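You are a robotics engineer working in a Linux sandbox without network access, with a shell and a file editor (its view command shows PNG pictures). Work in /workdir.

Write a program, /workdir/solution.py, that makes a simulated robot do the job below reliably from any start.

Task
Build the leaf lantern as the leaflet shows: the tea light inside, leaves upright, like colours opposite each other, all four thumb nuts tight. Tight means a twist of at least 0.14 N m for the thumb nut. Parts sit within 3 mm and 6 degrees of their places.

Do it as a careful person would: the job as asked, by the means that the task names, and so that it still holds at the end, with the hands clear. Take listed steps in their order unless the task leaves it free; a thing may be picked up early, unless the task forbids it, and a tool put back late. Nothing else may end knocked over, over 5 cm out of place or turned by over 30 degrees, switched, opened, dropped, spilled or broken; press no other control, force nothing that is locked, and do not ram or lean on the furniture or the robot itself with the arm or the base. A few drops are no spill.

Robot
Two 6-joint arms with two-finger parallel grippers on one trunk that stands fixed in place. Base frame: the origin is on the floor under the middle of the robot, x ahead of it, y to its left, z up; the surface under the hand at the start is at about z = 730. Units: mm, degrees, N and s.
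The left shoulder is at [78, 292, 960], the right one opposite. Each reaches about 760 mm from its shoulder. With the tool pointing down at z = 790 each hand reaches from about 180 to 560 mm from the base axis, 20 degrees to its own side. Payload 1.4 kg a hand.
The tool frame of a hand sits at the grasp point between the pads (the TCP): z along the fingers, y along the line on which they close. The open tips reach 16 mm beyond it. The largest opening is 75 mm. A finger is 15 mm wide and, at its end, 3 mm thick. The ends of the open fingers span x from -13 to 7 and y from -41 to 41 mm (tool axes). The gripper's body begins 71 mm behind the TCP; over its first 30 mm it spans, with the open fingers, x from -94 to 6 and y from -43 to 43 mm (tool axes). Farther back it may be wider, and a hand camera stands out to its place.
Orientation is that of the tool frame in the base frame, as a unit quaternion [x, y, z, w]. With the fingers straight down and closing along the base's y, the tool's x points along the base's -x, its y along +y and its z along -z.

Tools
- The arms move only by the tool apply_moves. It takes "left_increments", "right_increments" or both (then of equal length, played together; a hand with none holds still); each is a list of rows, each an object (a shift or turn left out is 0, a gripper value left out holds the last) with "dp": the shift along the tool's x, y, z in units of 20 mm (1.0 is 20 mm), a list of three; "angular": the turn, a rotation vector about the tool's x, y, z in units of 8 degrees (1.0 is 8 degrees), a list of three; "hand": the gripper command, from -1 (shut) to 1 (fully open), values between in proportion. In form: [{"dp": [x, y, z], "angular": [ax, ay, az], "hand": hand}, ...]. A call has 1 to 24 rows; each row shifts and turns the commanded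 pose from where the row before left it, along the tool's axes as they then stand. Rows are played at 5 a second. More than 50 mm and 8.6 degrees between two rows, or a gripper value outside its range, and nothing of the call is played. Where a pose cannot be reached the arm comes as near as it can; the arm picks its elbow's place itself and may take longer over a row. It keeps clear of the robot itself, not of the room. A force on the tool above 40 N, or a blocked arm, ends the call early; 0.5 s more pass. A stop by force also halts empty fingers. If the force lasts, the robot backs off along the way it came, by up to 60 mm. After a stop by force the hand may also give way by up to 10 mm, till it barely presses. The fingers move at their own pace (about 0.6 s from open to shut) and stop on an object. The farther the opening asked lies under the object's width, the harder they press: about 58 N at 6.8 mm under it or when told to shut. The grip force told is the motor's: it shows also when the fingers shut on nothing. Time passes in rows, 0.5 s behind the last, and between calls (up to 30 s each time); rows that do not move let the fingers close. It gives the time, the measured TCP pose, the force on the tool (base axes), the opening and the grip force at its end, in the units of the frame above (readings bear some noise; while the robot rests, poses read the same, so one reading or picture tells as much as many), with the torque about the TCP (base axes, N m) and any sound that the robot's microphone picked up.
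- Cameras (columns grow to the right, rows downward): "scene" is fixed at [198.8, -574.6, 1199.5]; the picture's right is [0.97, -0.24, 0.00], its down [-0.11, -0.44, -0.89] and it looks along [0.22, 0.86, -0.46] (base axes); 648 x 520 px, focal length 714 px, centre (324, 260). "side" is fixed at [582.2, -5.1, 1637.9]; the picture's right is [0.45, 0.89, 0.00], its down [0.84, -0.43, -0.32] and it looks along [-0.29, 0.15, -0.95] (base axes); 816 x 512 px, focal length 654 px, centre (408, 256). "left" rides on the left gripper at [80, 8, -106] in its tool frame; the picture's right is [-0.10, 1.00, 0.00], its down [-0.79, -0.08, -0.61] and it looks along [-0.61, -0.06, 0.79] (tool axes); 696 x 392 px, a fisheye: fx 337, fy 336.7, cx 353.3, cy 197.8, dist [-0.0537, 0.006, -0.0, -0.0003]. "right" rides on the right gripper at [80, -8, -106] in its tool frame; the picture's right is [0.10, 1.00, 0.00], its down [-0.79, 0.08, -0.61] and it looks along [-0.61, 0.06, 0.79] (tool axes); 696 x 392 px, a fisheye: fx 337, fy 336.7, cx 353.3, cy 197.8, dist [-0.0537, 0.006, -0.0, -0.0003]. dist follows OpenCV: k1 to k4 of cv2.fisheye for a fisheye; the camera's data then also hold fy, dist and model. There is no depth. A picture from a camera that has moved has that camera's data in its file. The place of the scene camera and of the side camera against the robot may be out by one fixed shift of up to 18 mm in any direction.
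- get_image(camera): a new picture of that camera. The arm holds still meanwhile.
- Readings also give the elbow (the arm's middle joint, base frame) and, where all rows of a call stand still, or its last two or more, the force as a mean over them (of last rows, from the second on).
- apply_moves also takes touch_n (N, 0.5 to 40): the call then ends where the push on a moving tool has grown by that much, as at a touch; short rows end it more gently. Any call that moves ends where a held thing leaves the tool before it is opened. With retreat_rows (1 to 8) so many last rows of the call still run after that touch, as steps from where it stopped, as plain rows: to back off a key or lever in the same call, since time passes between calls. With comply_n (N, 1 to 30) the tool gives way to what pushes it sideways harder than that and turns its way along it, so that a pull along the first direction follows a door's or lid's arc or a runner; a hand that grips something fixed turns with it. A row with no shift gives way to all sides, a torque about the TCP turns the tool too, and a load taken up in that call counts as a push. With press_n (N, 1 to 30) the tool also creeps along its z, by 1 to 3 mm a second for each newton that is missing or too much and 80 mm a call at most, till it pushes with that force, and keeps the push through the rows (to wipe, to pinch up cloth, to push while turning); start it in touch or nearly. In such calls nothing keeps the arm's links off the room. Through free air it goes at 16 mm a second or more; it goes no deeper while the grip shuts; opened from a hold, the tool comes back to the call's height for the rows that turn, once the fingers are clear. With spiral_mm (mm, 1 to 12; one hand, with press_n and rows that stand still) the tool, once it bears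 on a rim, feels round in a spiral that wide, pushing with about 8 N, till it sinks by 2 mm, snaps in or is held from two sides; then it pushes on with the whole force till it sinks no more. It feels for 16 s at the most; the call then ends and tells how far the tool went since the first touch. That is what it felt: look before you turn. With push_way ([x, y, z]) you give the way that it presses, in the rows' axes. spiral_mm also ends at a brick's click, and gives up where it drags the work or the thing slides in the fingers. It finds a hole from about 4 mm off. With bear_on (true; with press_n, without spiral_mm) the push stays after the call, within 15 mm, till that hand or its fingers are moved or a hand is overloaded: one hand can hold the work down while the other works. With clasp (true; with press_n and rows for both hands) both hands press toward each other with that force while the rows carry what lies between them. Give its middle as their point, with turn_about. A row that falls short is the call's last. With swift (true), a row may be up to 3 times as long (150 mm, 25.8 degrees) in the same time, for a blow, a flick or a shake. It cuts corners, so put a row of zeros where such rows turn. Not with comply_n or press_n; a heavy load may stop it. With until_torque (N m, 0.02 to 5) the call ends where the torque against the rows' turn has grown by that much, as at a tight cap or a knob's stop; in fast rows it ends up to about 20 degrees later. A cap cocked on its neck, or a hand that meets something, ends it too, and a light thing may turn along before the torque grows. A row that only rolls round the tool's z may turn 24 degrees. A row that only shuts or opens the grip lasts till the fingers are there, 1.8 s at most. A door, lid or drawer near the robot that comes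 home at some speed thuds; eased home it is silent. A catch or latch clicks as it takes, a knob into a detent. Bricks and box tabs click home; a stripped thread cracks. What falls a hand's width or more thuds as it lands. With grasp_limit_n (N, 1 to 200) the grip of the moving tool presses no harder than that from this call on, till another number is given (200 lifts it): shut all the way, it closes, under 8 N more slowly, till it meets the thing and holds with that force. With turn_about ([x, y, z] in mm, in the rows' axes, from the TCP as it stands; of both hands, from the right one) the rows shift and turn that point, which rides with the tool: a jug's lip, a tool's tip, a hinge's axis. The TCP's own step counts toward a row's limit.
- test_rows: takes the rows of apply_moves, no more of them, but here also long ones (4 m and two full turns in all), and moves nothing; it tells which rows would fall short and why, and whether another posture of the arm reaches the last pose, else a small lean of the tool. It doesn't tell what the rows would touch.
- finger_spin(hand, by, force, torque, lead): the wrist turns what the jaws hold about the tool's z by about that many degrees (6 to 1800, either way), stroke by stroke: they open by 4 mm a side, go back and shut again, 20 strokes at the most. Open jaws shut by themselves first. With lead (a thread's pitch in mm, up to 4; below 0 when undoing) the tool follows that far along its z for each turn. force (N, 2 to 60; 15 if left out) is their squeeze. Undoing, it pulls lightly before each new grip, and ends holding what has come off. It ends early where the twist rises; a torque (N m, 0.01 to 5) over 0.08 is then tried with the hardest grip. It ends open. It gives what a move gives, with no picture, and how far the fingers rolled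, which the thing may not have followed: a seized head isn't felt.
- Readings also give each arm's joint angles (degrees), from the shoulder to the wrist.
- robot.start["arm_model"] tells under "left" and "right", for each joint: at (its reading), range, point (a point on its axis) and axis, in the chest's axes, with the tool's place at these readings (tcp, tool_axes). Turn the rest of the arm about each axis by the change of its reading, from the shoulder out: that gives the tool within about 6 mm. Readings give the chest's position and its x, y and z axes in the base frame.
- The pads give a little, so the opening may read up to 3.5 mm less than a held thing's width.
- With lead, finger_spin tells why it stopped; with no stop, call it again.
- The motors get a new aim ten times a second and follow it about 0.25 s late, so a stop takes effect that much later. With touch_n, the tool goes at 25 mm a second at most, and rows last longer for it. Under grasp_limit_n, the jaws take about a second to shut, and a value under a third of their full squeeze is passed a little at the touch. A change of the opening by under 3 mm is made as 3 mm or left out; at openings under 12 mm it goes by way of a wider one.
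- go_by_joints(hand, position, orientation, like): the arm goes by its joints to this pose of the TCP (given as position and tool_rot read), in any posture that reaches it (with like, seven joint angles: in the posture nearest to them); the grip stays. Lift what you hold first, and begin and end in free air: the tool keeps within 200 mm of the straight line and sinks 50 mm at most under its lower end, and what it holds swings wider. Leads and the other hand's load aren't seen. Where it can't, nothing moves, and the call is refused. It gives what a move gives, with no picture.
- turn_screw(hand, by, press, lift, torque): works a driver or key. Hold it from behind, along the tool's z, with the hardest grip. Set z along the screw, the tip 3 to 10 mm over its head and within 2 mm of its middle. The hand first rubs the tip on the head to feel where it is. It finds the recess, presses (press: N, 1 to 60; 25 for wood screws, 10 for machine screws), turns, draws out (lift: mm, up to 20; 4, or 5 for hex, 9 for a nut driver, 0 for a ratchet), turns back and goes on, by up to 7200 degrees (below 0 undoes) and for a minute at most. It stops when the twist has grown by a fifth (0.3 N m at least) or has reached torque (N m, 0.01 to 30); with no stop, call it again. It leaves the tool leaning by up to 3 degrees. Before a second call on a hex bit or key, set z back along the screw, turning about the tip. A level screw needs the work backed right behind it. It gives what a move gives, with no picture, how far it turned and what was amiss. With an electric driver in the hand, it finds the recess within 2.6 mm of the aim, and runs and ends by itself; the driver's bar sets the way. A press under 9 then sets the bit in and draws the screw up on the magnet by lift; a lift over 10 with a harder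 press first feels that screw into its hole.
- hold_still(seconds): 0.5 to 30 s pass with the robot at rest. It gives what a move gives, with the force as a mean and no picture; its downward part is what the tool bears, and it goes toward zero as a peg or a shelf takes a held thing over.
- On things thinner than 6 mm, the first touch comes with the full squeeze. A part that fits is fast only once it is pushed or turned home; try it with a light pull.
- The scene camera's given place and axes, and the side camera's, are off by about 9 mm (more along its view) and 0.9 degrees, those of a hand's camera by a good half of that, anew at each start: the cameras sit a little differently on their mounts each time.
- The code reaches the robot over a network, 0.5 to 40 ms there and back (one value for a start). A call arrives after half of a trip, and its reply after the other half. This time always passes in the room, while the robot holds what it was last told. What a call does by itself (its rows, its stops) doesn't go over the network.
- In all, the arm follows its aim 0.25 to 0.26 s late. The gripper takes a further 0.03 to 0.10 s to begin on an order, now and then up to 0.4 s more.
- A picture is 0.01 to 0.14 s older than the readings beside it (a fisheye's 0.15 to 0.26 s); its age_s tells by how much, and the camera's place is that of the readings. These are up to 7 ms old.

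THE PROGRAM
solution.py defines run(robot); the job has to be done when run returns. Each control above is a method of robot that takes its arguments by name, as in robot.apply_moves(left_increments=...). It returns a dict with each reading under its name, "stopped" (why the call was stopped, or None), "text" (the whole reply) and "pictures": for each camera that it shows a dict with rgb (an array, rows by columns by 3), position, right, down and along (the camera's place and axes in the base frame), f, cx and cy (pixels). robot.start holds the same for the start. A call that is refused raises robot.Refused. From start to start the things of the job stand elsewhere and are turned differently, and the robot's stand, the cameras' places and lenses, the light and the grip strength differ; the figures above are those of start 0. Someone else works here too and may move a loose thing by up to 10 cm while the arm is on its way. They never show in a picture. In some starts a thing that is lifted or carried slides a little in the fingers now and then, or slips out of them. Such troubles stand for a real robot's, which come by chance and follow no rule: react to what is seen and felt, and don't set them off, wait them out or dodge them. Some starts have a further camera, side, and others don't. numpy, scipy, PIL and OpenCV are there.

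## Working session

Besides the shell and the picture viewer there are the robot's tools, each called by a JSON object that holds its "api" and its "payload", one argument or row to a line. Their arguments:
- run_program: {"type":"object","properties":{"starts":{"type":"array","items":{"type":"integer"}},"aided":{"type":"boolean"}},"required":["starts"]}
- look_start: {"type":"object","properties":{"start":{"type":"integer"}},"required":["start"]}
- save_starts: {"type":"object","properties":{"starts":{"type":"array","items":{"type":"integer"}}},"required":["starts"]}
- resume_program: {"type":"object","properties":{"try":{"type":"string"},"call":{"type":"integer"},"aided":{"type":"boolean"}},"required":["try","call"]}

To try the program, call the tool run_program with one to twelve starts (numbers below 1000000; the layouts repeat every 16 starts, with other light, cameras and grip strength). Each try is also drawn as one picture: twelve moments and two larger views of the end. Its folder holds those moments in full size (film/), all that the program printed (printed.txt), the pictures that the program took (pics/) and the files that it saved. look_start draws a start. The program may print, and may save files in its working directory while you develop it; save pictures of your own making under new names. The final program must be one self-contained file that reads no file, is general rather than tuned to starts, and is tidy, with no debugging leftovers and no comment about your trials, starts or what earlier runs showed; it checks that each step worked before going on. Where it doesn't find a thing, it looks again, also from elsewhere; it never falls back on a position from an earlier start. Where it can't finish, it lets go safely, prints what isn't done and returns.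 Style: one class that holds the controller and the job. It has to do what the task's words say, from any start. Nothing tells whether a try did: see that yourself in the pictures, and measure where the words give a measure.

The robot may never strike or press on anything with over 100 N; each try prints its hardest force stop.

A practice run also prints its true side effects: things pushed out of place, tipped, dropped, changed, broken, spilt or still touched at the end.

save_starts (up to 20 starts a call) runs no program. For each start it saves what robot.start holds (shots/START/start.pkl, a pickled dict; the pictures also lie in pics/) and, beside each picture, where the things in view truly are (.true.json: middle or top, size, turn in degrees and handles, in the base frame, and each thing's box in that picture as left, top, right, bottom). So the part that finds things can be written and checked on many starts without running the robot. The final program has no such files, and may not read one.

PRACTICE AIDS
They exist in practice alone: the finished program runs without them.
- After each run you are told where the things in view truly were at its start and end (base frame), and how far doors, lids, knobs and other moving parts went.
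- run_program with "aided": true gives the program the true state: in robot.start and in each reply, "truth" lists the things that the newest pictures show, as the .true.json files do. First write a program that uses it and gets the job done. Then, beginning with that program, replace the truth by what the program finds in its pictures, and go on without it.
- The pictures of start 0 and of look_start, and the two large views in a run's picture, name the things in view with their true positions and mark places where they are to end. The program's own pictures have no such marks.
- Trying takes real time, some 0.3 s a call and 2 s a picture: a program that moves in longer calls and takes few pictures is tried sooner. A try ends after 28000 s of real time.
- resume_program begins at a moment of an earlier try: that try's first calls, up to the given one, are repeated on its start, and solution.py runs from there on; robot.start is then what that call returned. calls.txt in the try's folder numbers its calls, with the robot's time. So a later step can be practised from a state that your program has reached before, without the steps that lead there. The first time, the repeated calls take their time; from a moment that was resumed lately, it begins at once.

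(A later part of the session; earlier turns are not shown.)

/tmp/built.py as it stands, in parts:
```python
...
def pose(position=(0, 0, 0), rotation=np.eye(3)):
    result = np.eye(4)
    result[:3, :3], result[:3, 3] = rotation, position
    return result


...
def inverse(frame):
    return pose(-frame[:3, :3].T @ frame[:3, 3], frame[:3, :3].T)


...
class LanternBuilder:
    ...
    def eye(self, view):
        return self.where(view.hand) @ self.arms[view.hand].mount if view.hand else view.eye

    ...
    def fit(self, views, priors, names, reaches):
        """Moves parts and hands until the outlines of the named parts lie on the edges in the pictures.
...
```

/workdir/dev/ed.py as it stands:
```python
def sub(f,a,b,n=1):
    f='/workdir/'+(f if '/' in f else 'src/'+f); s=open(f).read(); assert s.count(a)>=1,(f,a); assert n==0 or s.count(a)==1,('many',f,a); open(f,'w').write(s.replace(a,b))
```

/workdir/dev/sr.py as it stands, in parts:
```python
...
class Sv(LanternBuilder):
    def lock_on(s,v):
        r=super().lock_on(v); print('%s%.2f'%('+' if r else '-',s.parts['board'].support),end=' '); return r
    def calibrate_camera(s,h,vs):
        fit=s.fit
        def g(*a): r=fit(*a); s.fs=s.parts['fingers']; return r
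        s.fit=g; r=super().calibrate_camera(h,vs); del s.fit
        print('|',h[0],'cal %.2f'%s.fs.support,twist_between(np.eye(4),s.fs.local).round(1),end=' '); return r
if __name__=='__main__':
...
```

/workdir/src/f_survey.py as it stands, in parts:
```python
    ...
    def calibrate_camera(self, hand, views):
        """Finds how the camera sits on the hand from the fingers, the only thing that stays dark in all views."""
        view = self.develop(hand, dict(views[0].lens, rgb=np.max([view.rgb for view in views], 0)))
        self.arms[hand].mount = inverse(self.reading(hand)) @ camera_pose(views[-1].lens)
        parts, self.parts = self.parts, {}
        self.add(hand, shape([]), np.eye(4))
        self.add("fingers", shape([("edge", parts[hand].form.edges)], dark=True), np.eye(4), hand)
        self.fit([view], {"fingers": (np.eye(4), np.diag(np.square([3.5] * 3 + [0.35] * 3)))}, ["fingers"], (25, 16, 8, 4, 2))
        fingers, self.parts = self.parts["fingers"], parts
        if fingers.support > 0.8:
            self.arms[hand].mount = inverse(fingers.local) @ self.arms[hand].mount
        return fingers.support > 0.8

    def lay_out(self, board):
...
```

```bash
cd /workdir/dev; python - <<'E'
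from ed import sub
sub('f_survey.py','''        self.fit([view], {"fingers": (np.eye(4), np.diag(np.square([3.5] * 3 + [0.35] * 3)))}, ["fingers"], (25, 16, 8, 4, 2))
        fingers, self.parts = self.parts["fingers"], parts
        if fingers.support > 0.8:
            self.arms[hand].mount = inverse(fingers.local) @ self.arms[hand].mount
        return fingers.support > 0.8
''','''        fingers, best = self.parts["fingers"], (0.0, None)
        for shift in product((0, -7, 7), repeat=3):
            fingers.local = pose(shift)
            self.fit([view], {"fingers": (np.eye(4), np.diag(np.square([3.5] * 3 + [0.35] * 3)))}, ["fingers"], (25, 16, 8, 4, 2))
            if fingers.support > best[0] + 0.01:
                best = (fingers.support, fingers.local)
        self.parts = parts
        if best[0] > 0.8:
            self.arms[hand].mount = inverse(best[1]) @ self.arms[hand].mount
        return best[0] > 0.8
''')
sub('dev/sr.py','''        def g(*a): r=fit(*a); s.fs=s.parts['fingers']; return r
''','''        A=[]
        def g(*a): r=fit(*a); A.append(copy(s.parts['fingers'])); return r
''')
sub('dev/sr.py','''        print('|',h[0],'cal %.2f'%s.fs.support,''','''        s.fs=max(A,key=lambda p:p.support)
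        print('|',h[0],'cal %.2f/%.2f n%d'%(A[0].support,s.fs.support,sum(p.support>.9 for p in A)),''')
sub('dev/sr.py',"""print('%s%.2f'%('+' if r else '-',s.parts['board'].support),end=' ')""","""print('+' if r else '-',end='')""")
E
(python sr.py $(cd ../runs; ls -d 035*) > /tmp/o1 2>&1 & python sr.py $(cd ../runs; ls -d 034*) > /tmp/o2 2>&1; wait); cat /tmp/o1 /tmp/o2 | tr -s ' '
```

```text
100 | l cal 1.00/1.00 n23 [ 2.5 -2.4 -4.8 0.2 0. -0.1] ++++++++++++++| r cal 1.00/1.00 n22 [-3. -1.1 -3.5 0.9 -0.6 -0.3] ++++++++++++++
102 | l cal 1.00/1.00 n18 [-0.4 -4.1 -5.3 -0.1 -0.6 0.3] ++++++++++++++| r cal 1.00/1.00 n21 [-7.7 0.7 5.1 0.7 0.1 0.1] ++++++++++++++
103 | l cal 1.00/1.00 n25 [ 3.5 -0.4 0.6 0.1 -0.1 0.1] ++++++++++++++| r cal 1.00/1.00 n27 [ 3.7 -0.2 -3. 0.2 -0.3 -0.2] ++++++++++++++
104 | l cal 1.00/1.00 n19 [-3.6 4.3 -1.2 0.2 0.1 0.1] ++++++++++++++| r cal 0.98/0.98 n24 [ 1.2 -2.5 8.9 0. 0.4 0.2] -+++++++++++++
107 | l cal 0.99/0.99 n22 [ 5.8 -2.8 -1.5 -0.4 -0.8 0.3] ++++++++++++++| r cal 1.00/1.00 n14 [-5.6 4.4 -5.4 -0.5 -0.5 0.2] ++++++++++++++
109 | l cal 1.00/1.00 n18 [-6.1 1.3 -0.5 0.1 0.1 -0.1] ++++++++++++++| r cal 1.00/1.00 n27 [ 4.9 1.5 -5.1 -0.2 -0.1 -0.1] ++++++++++++++
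110 | l cal 1.00/1.00 n18 [-0.3 -6.8 -0.3 -0.3 -0.1 -0.1] ++++++++++++++| r cal 0.62/1.00 n10 [11.7 -3.9 -8.6 0.6 0.3 -0.1] ++++++++++++++
111 | l cal 0.99/0.99 n25 [-1.5 2.1 4. 0.3 -0.6 -0. ] ++++++++++++++| r cal 1.00/1.00 n23 [-2.4 -2.3 -1.7 0. 0.3 0.2] ++++++++++++++
113 | l cal 1.00/1.00 n23 [-3.8 0.1 -0.1 -0.1 0.3 0.2] ++++++-++++++-| r cal 1.00/1.00 n27 [ 0.2 -0.9 0.5 0.9 -0. -0.2] ++++++++++++++
114 | l cal 0.99/0.99 n27 [ 0.2 -2. 4.4 -0.4 -0.1 0.3] ++++++-++++++-| r cal 1.00/1.00 n18 [ 4.8 -4.9 -4.1 0.2 -0.1 0. ] ++++++++++++++
117 | l cal 0.99/0.99 n26 [ 3.6 1.3 2.1 0.2 0.3 -0.1] ++++++++++++++| r cal 0.99/0.99 n24 [-4.5 -1.1 5.6 0.4 0.3 -0.1] ++++++++++++++
124 | l cal 0.99/0.99 n27 [ 2.2 0.9 1.8 -0.1 -0.5 0.1] ++++++-++++++-| r cal 1.00/1.00 n12 [-9.3 2. -1.6 -0.7 -0.3 0.1] ++++++++++++++
t80 | l cal 1.00/1.00 n24 [ 1. -2.7 1.3 0.4 0.1 -0.1] ++++++++++++++| r cal 1.00/1.00 n17 [ 2.2 -6.7 -3.9 -0. -0. 0.2] ++++-++++++-++
t81 | l cal 1.00/1.00 n21 [-1.6 4.8 3.1 0.2 0.3 0. ] ++++++++++++++| r cal 1.00/1.00 n22 [ 2.7 -2.7 -8. 0.4 -0.7 -0.1] ++++++++++++++
t84 | l cal 0.99/0.99 n26 [ 0.9 2.6 3.1 -0. -0.8 -0. ] ++++++++++++++| r cal 0.96/0.96 n22 [-1.9 3.9 13. -0.1 -0.3 0.1] ++++++-++++++-
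t85 | l cal 0.99/0.99 n18 [-2. -6.2 4.2 0. -0.1 0. ] ++++++++++++++| r cal 0.98/0.98 n25 [-3.5 -0.5 8.3 -0.3 -0.2 0.1] ++++++-++++++-
t86 | l cal 0.99/0.99 n27 [ 2.5 0.8 1.6 -0.2 -0.4 -0. ] ++++++++++++++| r cal 1.00/1.00 n27 [-0.2 1.4 1.7 0.1 -0. 0. ] ++++++++++++++
t89 | l cal 1.00/1.00 n26 [ 4.7 -1.2 -1.8 -0.3 -0.2 0.3] ++++++++++++++| r cal 0.99/0.99 n22 [ 4.2 2.2 -0.8 0.4 0. -0.4] ++++++++++++++
t90 | l cal 1.00/1.00 n25 [-2.1 0.6 -3. 0.2 0.2 -0. ] ++++++++++++++| r cal 1.00/1.00 n20 [-2.6 -1.2 -6.2 0.5 -0.4 -0. ] ++++++++++++++
t91 | l cal 1.00/1.00 n23 [-3.8 1.5 0.8 0.5 0.2 -0.2] ++++++++++++++| r cal 1.00/1.00 n24 [ 8.1 1.1 -5.9 0.2 0. -0. ] ++++++++++++++
t92 | l cal 1.00/1.00 n20 [-2.8 5. -0.4 0.1 0.3 -0.1] ++++++++++++++| r cal 0.99/0.99 n21 [-1.5 -4.8 5. 0.3 0.6 0.3] ++++++++++++++
t93 | l cal 1.00/1.00 n18 [-6.7 -1.6 -0.9 -0.3 -0.5 0.4] ++++++++++++++| r cal 0.98/0.98 n26 [-2.7 -0.1 8.2 0.1 -0.6 0.1] ++++++++++++++
t94 | l cal 1.00/1.00 n13 [-10.8 0.2 0.1 0.7 -0.3 0.1] ++++++++++++++| r cal 0.99/0.99 n24 [-2.5 -0.8 4.6 0.5 0.1 -0.1] ++++++++++++++
t95 | l cal 0.99/0.99 n21 [-7.1 -0.6 6. 0.4 0. 0. ] ++++++++++++++| r cal 1.00/1.00 n14 [-5.1 5.6 -0.6 0.4 -0.4 -0.1] ++++++++++++++
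```

```bash
cd /workdir && cp -r src src_035 && wc -l src/* && cat dev/mk.sh && cat src/c_class.py src/j_job.py
```

```text
   230 src/a_geometry.py
   215 src/b1_kit.py
    75 src/b2_arm.py
   269 src/c_class.py
   253 src/d_vision.py
   221 src/e_find.py
   101 src/f_survey.py
   190 src/g_plan.py
   267 src/h_handle.py
   117 src/i_nuts.py
   117 src/j_job.py
     4 src/z_run.py
  2059 total
#!/bin/sh
# usage: mk.sh [dev experiment file]   (no argument: clean build)
cd /workdir
if [ -n "$1" ]; then cat $(ls src/[a-y]*.py | sort) dev/devmix.py "$@" > solution.py; else cat $(ls src/*.py | sort) > solution.py; fi
python -m py_compile solution.py


# An arm is off by: fixed offsets of its joints, their play and sag at the present posture, the
# place of the robot against the board, and the place of the fingers on the wrist.
ARM_DOUBT = np.array([0.3, 0.5, 0.5, 2.5, 2.0, 3.0, 0.12, 0.04, 0.07, 0.13, 0.13, 0.1,
                      25, 25, 4, 0.5, 0.7, 4, 0.8, 0.8, 0.8, 0.2, 0.2, 0.2])
SAG_DOUBT = np.r_[np.zeros(7), 0.25, 0.25, 0.25, 0.25, np.zeros(13)]  # more of it under the whole lantern
PLAY_RANGE = np.array([0.5, 25, 25, 25, 25, 25])     # joint travel over which the play is forgotten
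LOOK_DOUBT = np.array([0.2, 0.2, 0.2, 0.04, 0.04, 0.04])
IN_GRIP = np.array([0.6, 0.3, 0.6, 0.4, 1.5, 0.6])   # how a thing can move between the pads
SEATED = np.array([0.4, 0.4, 0.4, 0.3, 0.3, 0.8])    # how a part can move in its seat
ON_ROD = np.array([0.25, 0.25, 0.4, 0.05, 0.05, 0.01])  # how a nut can move on its rod
FLAT = np.array([1.0, 1.0, 0.02, 0.01, 0.01, 1.0])   # how a thing that lies flat can move
TIPPED = np.array([1.0, 1.0, 0.3, 0.3, 0.3, 1.0])    # and one that lies across an edge
PROPPED = np.array([1.0, 1.0, 1.0, 1.5, 1.5, 1.5])   # and one that leans on something
FULL_SQUEEZE, PINCH = 200, 26               # in N
NUT_SQUEEZE = 50                            # under this, the fingers slip on a nut before its thread is harmed
TIGHT = 0.27                                # twist for the nuts in N m, with a margin for the friction in the joints
FREE_TURNS = 5.5                            # turns that a nut surely runs before it meets the roof
TRIES = 8

# Poses of the left hand, as position, heading and tilt in the robot's frame; the right one mirrors them.
REST = ((290, 420, 970), 0, 0)
VANTAGES = (((400, 280, 940), 0, 5), ((420, 100, 940), 0, 10), ((350, 30, 940), 5, 8), ((310, 150, 950), -10, 12),
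            ((260, 150, 950), -90, -10), ((440, 180, 940), -75, 10), ((420, 360, 950), -80, 0),
            ((270, 330, 950), -90, -10), ((250, 20, 945), -80, 0), ((340, 110, 930), -35, 20), ((300, 150, 950), 70, 0), ((300, 330, 950), 0, -5))


def mirrored(hand, position, yaw, tilt):
    return pointing(np.multiply(position, [1, SIDE[hand], 1]), SIDE[hand] * yaw, tilt)


def lying(parent, local, slack, rest=None):
    """How a part lies: on what, in which pose, how freely, and about which pose it stays if it does."""
    return {"parent": parent, "local": local, "slack": slack, "rest": rest}


def swayed(frame, *leans):
    """The frame, leaning by these angles to either side."""
    return [nudged(frame, [0, 0, 0, side * lean, 0, 0]) for lean in leans for side in (-1, 1)]


def seated(seat):
    return lying(seat.parent, seat.frame, ON_ROD) if seat.sweep else lying(seat.parent, seat.frame, SEATED, seat.frame)


class LanternBuilder:
    """The controller of both arms, and the job."""

    class Trouble(Exception):
        """A step did not work."""

    def __init__(self, robot):
        self.robot, self.reply = robot, robot.start
        self.parts, self.arms, self.missing = {}, {}, {}
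        self.site, self.red, self.handled = pose(MAT), set(), None
        self.twists, self.turned, self.barred = {name: [] for name in NUTS}, dict.fromkeys(NUTS, 0.0), []
        for hand in HANDS:
            reading = self.reading(hand)
            self.arms[hand] = SimpleNamespace(
                aim=reading, angles=joints_of(hand, reading)[0], opening=None, offsets=np.zeros(6), play=np.zeros(6),
                stand=np.eye(4), tool=np.eye(4), spread=np.diag(ARM_DOUBT ** 2), mount=None, load=None, held_width=0.0, release=0.0,
                watching=False, laden=False)
            self.add(hand, None, reading)
        self.note(robot.start)

    # ------------------------------------------------------------------------ where the hands truly are

    def reading(self, hand):
        return pose(self.reply[hand + "_position"], Rotation.from_quat(self.reply[hand + "_tool_rot"]).as_matrix())

    def width(self, hand):
        return self.reply[hand + "_grip_width"]

    def true_pose(self, hand, reading, change=np.zeros(24)):
        """Where the tool is, over the board, when it reads like this."""
        arm = self.arms[hand]
        angles = joints_of(hand, reading)[0]
        bent = inverse(tool_of(hand, angles)) @ tool_of(hand, angles + arm.offsets + arm.play + change[:6] + change[6:12])
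        return nudged(np.eye(4), change[12:18]) @ arm.stand @ reading @ bent @ nudged(arm.tool, change[18:])

    def reading_for(self, hand, goal, rounds=3):
        reading = inverse(self.arms[hand].stand) @ goal
        for _ in range(rounds):
            reading = reading @ inverse(self.true_pose(hand, reading)) @ goal
        return reading

    def sensitivity(self, hand):
        reading = self.reading(hand)
        here = self.true_pose(hand, reading)
        return np.array([twist_between(here, self.true_pose(hand, reading, 0.01 * change)) for change in np.eye(24)]).T / 0.01

    def expected(self, hand):
        effect = self.sensitivity(hand)
        return self.true_pose(hand, self.reading(hand)), effect @ self.arms[hand].spread @ effect.T + np.diag(LOOK_DOUBT ** 2)

    def learn(self, hand, mean, spread):
        """Kalman update of the arm's errors with the pose that a look has given the hand."""
        arm, seen = self.arms[hand], self.parts[hand]
        gain = arm.spread @ self.sensitivity(hand).T @ np.linalg.inv(spread)
        change = gain @ twist_between(mean, seen.local)
        arm.spread = arm.spread - gain @ (spread - seen.spread) @ gain.T
        arm.offsets, arm.play = arm.offsets + change[:6], arm.play + change[6:12]
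        arm.stand, arm.tool = nudged(np.eye(4), change[12:18]) @ arm.stand, nudged(arm.tool, change[18:])

    def note(self, reply):
        """Takes in the readings of a reply."""
        self.reply = reply
        for hand, arm in self.arms.items():
            angles = joints_of(hand, self.reading(hand))[0]
            kept, laden = np.ones(24), arm.load == "base"
            kept[6:12] = np.exp(-np.maximum(np.abs(angles - arm.angles) - 0.05, 0) / PLAY_RANGE) * (laden == arm.laden)
            arm.angles, arm.play, arm.laden = angles, arm.play * kept[6:12], laden
            arm.spread = arm.spread * np.outer(kept, kept) + np.diag((1 - kept ** 2) * (ARM_DOUBT + laden * SAG_DOUBT) ** 2)
            self.parts[hand].local = self.true_pose(hand, self.reading(hand))
            if arm.opening is None or abs(arm.opening - self.width(hand)) > 0.4:
                arm.opening = self.width(hand)
                self.parts[hand].form = gripper_shape(arm.opening)

    # ------------------------------------------------------------------------ moving

    def run_rows(self, hand, aims, opening=None, rest=1, pace=35.0, swing=8.0, **options):
        """Leads the commanded pose through these poses."""
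        arm = self.arms[hand]
        steps, last = [], arm.aim
        for aim in aims:
            twist = twist_between(last, aim)
            count = int(max(length(twist[:3]) / pace, length(twist[3:]) / swing)) + 1
            steps += [between(last, aim, (k + 1) / count) for k in range(count)]
            last = aim
        steps += [last] * rest
        while steps:
            batch, steps = steps[:24], steps[24:]
            twists = [twist_between(a, b) for a, b in zip([arm.aim] + batch, batch)]
            rows = [{"dp": (twist[:3] / 20).round(6).tolist(), "angular": (twist[3:] / 8).round(6).tolist()} for twist in twists]
            if opening is not None:
                rows[0]["hand"] = float(np.clip(opening / 37.5 - 1, -1, 1))
            self.note(self.robot.apply_moves(**{hand + "_increments": rows}, **options))
            fell_short = any("out of reach" in key for key in self.reply)
            arm.aim = self.reading(hand) if fell_short or self.reply["stopped"] else batch[-1]
            self.check_load(hand)
            if fell_short and aims or self.reply["stopped"]:
                self.bar(hand, self.true_pose(hand, last), f"did not get there: {self.reply['stopped'] or 'out of reach'}")

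    def bar(self, hand, goal, reason):
        """Gives up on a pose; later plans keep away from it."""
        self.barred.append((hand, goal))
        raise self.Trouble(f"the {hand} hand {reason}")

    def check_load(self, hand):
        name = self.arms[hand].load
        if name and (self.width(hand) < self.arms[hand].held_width - 1.4 or "left the tool" in (self.reply["stopped"] or "")):
            self.arms[hand].load = None
            self.lose(name, "slipped out of the fingers")

    def go(self, hand, goal, **options):
        self.run_rows(hand, [self.reading_for(hand, goal)], **options)

    def set_opening(self, hand, opening, **options):
        self.run_rows(hand, [], opening, **options)

    def correct(self, hand, goal, gain=1.0, **options):
        """A short move from where the hand truly is, which keeps the lead of the command over the tool."""
        here = self.where(hand)
        if length((goal - here)[:2, 3]) > 65:
            self.bar(hand, goal, "is far from its work")
        step = inverse(self.reading_for(hand, here)) @ self.reading_for(hand, between(here, goal, gain))
        self.run_rows(hand, [self.arms[hand].aim @ step], **options)

    # ------------------------------------------------------------------------ keeping clear

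    def skyline(self, margin, without=(), floor=TABLE, extra=()):
        """Height of what stands around, grown sideways by the margin, as a function of points."""
        bodies = [np.c_[rectangle(*BOARD), np.zeros(4)], np.c_[rectangle(95, 95, *MAT[:2]), np.ones(4)], *extra]
        for name, part in self.parts.items():
            if not set(self.chain(name)) & {*HANDS, *without}:
                bodies += [place(self.where(name), body.points) for body in part.form.solids]
        heights, corner = np.full((901, 1301), TABLE, np.float32), np.array([500, 650])
        for points in sorted(bodies, key=lambda points: points[:, 2].max()):
            cv2.fillConvexPoly(heights, cv2.convexHull((16 * (points[:, :2] + corner)[:, ::-1]).astype(np.int32)), points[:, 2].max(), shift=4)
        heights = np.maximum(cv2.dilate(heights, cv2.getStructuringElement(cv2.MORPH_ELLIPSE, (2 * margin + 1,) * 2)), floor)

        def height(points):
            cells = np.clip((points[..., :2] + corner + 0.5).astype(int), 0, [900, 1300])
            return heights[cells[..., 0], cells[..., 1]]
        return height

    def bulk(self, hand, opening):
        """Points all over the hand and its load, in the tool frame."""
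        loads = [place(inverse(self.where(hand)) @ self.where(name), part.kind.skin)
                 for name, part in self.parts.items() if hand in list(self.chain(name))[1:]]
        return np.vstack([gripper_skin(round(opening)), *loads])

    @staticmethod
    def headroom(bulk, goals, skyline):
        return min((points[:, 2] - skyline(points)).min() for points in (place(goal, bulk) for goal in goals))

    def reach(self, hand, goals):
        """About how many mm the hardest of these poses lies within the arm's reach."""
        return min(joints_of(hand, self.reading_for(hand, goal, 1))[1] for goal in goals)

    def clear_height(self, hand, goal, opening, *without):
        """How far above this pose the hand is well clear of everything, or else at the end of its reach."""
        skyline = self.skyline(10, without, floor=28)
        bulk = with_motor(self.bulk(hand, opening), joints_of(hand, self.reading_for(hand, goal, 1))[0][5])
        for height in range(0, 160, 5):
            if self.headroom(bulk, [shifted(goal, height * Z)], skyline) > 10 or self.reach(hand, [shifted(goal, (height + 5) * Z)]) < 3:
                break
        return height

    def gaps(self, hand, goals, others, openings=(75, 75)):
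        """Distances between the arms, with this hand at each of the goals and the other one at each of the others."""
        mine = np.array([self.balls(hand, goal, openings[0]) for goal in goals])[:, None, :, None]
        theirs = np.array([self.balls(OTHER[hand], goal, openings[1]) for goal in others])[:, None]
        return np.array([(length(balls[..., :3] - theirs[..., :3]) - balls[..., 3] - theirs[..., 3]).min((1, 2)) for balls in mine])

    def balls(self, hand, goal, opening):
        balls = arm_balls(hand, self.reading_for(hand, goal, 1), opening)
        balls[:, :3] = place(self.arms[hand].stand, balls[:, :3])
        return np.vstack([balls, np.r_[place(goal, 25 * Z), 85]]) if self.arms[hand].load else balls

    def park(self, hand):
        rest = mirrored(hand, *REST)
        if length(twist_between(rest, self.arms[hand].aim)) > 20:
            self.travel(hand, self.true_pose(hand, rest), clearance=-np.inf)

    def crowded(self, hand, goals, opening, clearance):
        return self.gaps(hand, goals, [self.where(OTHER[hand])], (opening, self.width(OTHER[hand]))).min() < clearance

    def make_room(self, hand, goals, opening=75):
        if self.crowded(hand, goals, opening, 28):
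            self.park(OTHER[hand])

    def travel(self, hand, goal, opening=None, clearance=28):
        """Takes the hand from one pose in free air to another, on an arc over whatever is in between.

        The other hand gives way first, if it would be passed with less than that clearance."""
        if length(twist_between(goal, self.where(hand))) < 12 and (opening is None or abs(opening - self.width(hand)) < 2):
            return
        aim, self.arms[hand].watching = self.reading_for(hand, goal), False
        start, end = joints_of(hand, self.arms[hand].aim)[0], joints_of(hand, aim)[0]
        span = self.width(hand) if opening is None else opening
        bulk, tight, wide = self.bulk(hand, span), self.skyline(1), self.skyline(10, floor=28)
        best = (np.inf, None)
        for rise, angles in arcs(hand, start, end):
            if rise >= best[0]:
                break
            rolls, path = angles[:, 5], [tool_of(hand, step) for step in angles]
            poses = [self.true_pose(hand, step) for step in path]
            points = np.array([place(step, with_motor(bulk, roll)) for step, roll in zip(poses, rolls)])
            cost = rise + 2 * np.clip(12 - (points[..., 2] - wide(points)).min(1), 0, 25).sum()
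            if cost < best[0] and (points[..., 2] > tight(points)).all() and not any(meets_robot(step, span) for step in path[2:]):
                crowded = self.crowded(hand, poses[3::2], span, clearance)
                best = min(best, (cost + 60 * crowded, path, crowded), key=lambda option: option[0])
        if best[1] is None:
            self.bar(hand, goal, "finds no free way")
        if best[2]:
            self.park(OTHER[hand])
        aims, last = [], self.arms[hand].aim
        for step, following in zip(best[1], best[1][1:]):
            twist = twist_between(last, following)
            if length(twist[:3]) > 30 or length(twist[3:]) > 7.5:
                aims.append(step)
                last = step
        self.run_rows(hand, aims + [aim], opening)
        if length(twist_between(aim, self.reading(hand))[:3]) > 7:
            self.arms[hand].aim = self.reading(hand)
            if self.reply[hand + "_force"][2] > 9:
                self.bar(hand, goal, "has come down on something")

    # ------------------------------------------------------------------------ the job

    def attempt(self, step, *arguments):
        """Does a step; after any trouble, frees the hands from the work and begins the step anew."""
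        for tries in range(1, TRIES + 1):
            try:
                if tries > 1:
                    self.recover()
                return step(*arguments)
            except self.Trouble:
                if tries == TRIES:
                    raise

    def recover(self):
        for hand, arm in self.arms.items():
            if arm.load == "base":
                self.put_lantern_down(hand)
            if not arm.load and self.width(hand) < arm.release - 3:
                self.set_opening(hand, arm.release)
            self.back_off(hand)
            arm.aim = self.reading(hand)

    def find_missing(self):
        for name in list(self.missing):
            self.search(name)

    def waiting(self, names):
        """Those of the parts that are not yet built in."""
        return [name for name in names if name not in self.family("base")]

    def install(self, names, seat):
        """Builds one of these parts in at the seat, unless one is there. Returns its name."""
        self.find_missing()
        for name in names:
            if name in self.family("base") and length(self.offset(name, seat)[:2]) < 10:
                return name
        hand, name = self.fetch(self.waiting(names), seat)
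        seat = self.insert(hand, name, seat)
        if name in NUTS:
            self.start_nut(hand, name, seat)
        else:
            self.let_go(hand, name, seat)
        return name

    def fasten(self, seat, tight):
        name = self.install(NUTS, seat)
        self.run_down(name)
        if tight:
            self.tighten(name)

    def clear_site(self):
        """Moves what lies in the way of the base, or would be too close beside the lantern to be taken."""
        self.find_missing()
        moving = length(self.site - self.where("base")).max() > 15
        for name in [arm.load for arm in self.arms.values() if arm.load]:
            self.set_aside(name)
        for name in self.loose():
            if moving and self.in_lane([name], self.site) or self.ease(name, self.where(name), self.surroundings(name, self.site)) > 14:
                self.set_aside(name)

    def bring_to(self, site, move, within):
        """Moves the base in that way until it is within so many mm and degrees of the site."""
        for _ in range(4):
            if length(twist_between(site, self.where("base"))) > within:
                move(site)

    def build(self):
        """The steps of the leaflet. Yields the name of each before it is done."""
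        yield "the tea light"
        self.survey()
        self.site = self.choose_site()
        if "light" in self.parts and self.plan("light", LIGHT_SEAT, 15).hand:
            self.attempt(self.install, ["light"], LIGHT_SEAT)
        self.attempt(self.clear_site)
        self.attempt(self.bring_to, self.site, self.drag_base, 14)
        self.attempt(self.install, ["light"], LIGHT_SEAT)
        yield "the posts"
        for place_for_post in POST_SEATS:
            self.attempt(self.install, POSTS, place_for_post)
        yield "the panes"
        first = self.attempt(self.install, PANES, PANE_SEATS[0])
        alike = [name for name in PANES if (name in self.red) == (first in self.red)]
        for place_for_pane in PANE_SEATS[1:3]:
            self.attempt(self.install, [name for name in PANES if name not in alike], place_for_pane)
        self.attempt(self.install, alike, PANE_SEATS[3])
        yield "the roof"
        self.attempt(self.install, ["roof"], ROOF_PLACE)
        yield "the thumb nuts"
        for tight, place_for_nut in product((False, True, True), NUT_SEATS):
            self.attempt(self.fasten, place_for_nut, tight)
        yield "the dome"
        self.parts["base"].kind = KINDS["lantern"]
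        with suppress(self.Trouble):
            self.attempt(self.bring_to, pose(MAT), self.carry_lantern, 2)
        self.attempt(self.install, ["dome"], DOME_SEAT)

    def stand_down(self):
        """Puts down what the hands hold, and takes them clear of the work."""
        self.recover()
        for arm in self.arms.values():
            if arm.load:
                self.set_aside(arm.load)
        for hand in HANDS:
            self.park(hand)

    def work(self):
        begun = []
        try:
            for step in self.build():
                begun.append(step)
            print("The lantern is built.")
        except (self.Trouble, self.robot.Refused) as trouble:
            print(f"The lantern is not finished: {begun[-1]} and all after that are not done, because {trouble}.")
        with suppress(self.Trouble, self.robot.Refused):
            if "base" in self.parts:
                self.attempt(self.stand_down)
```

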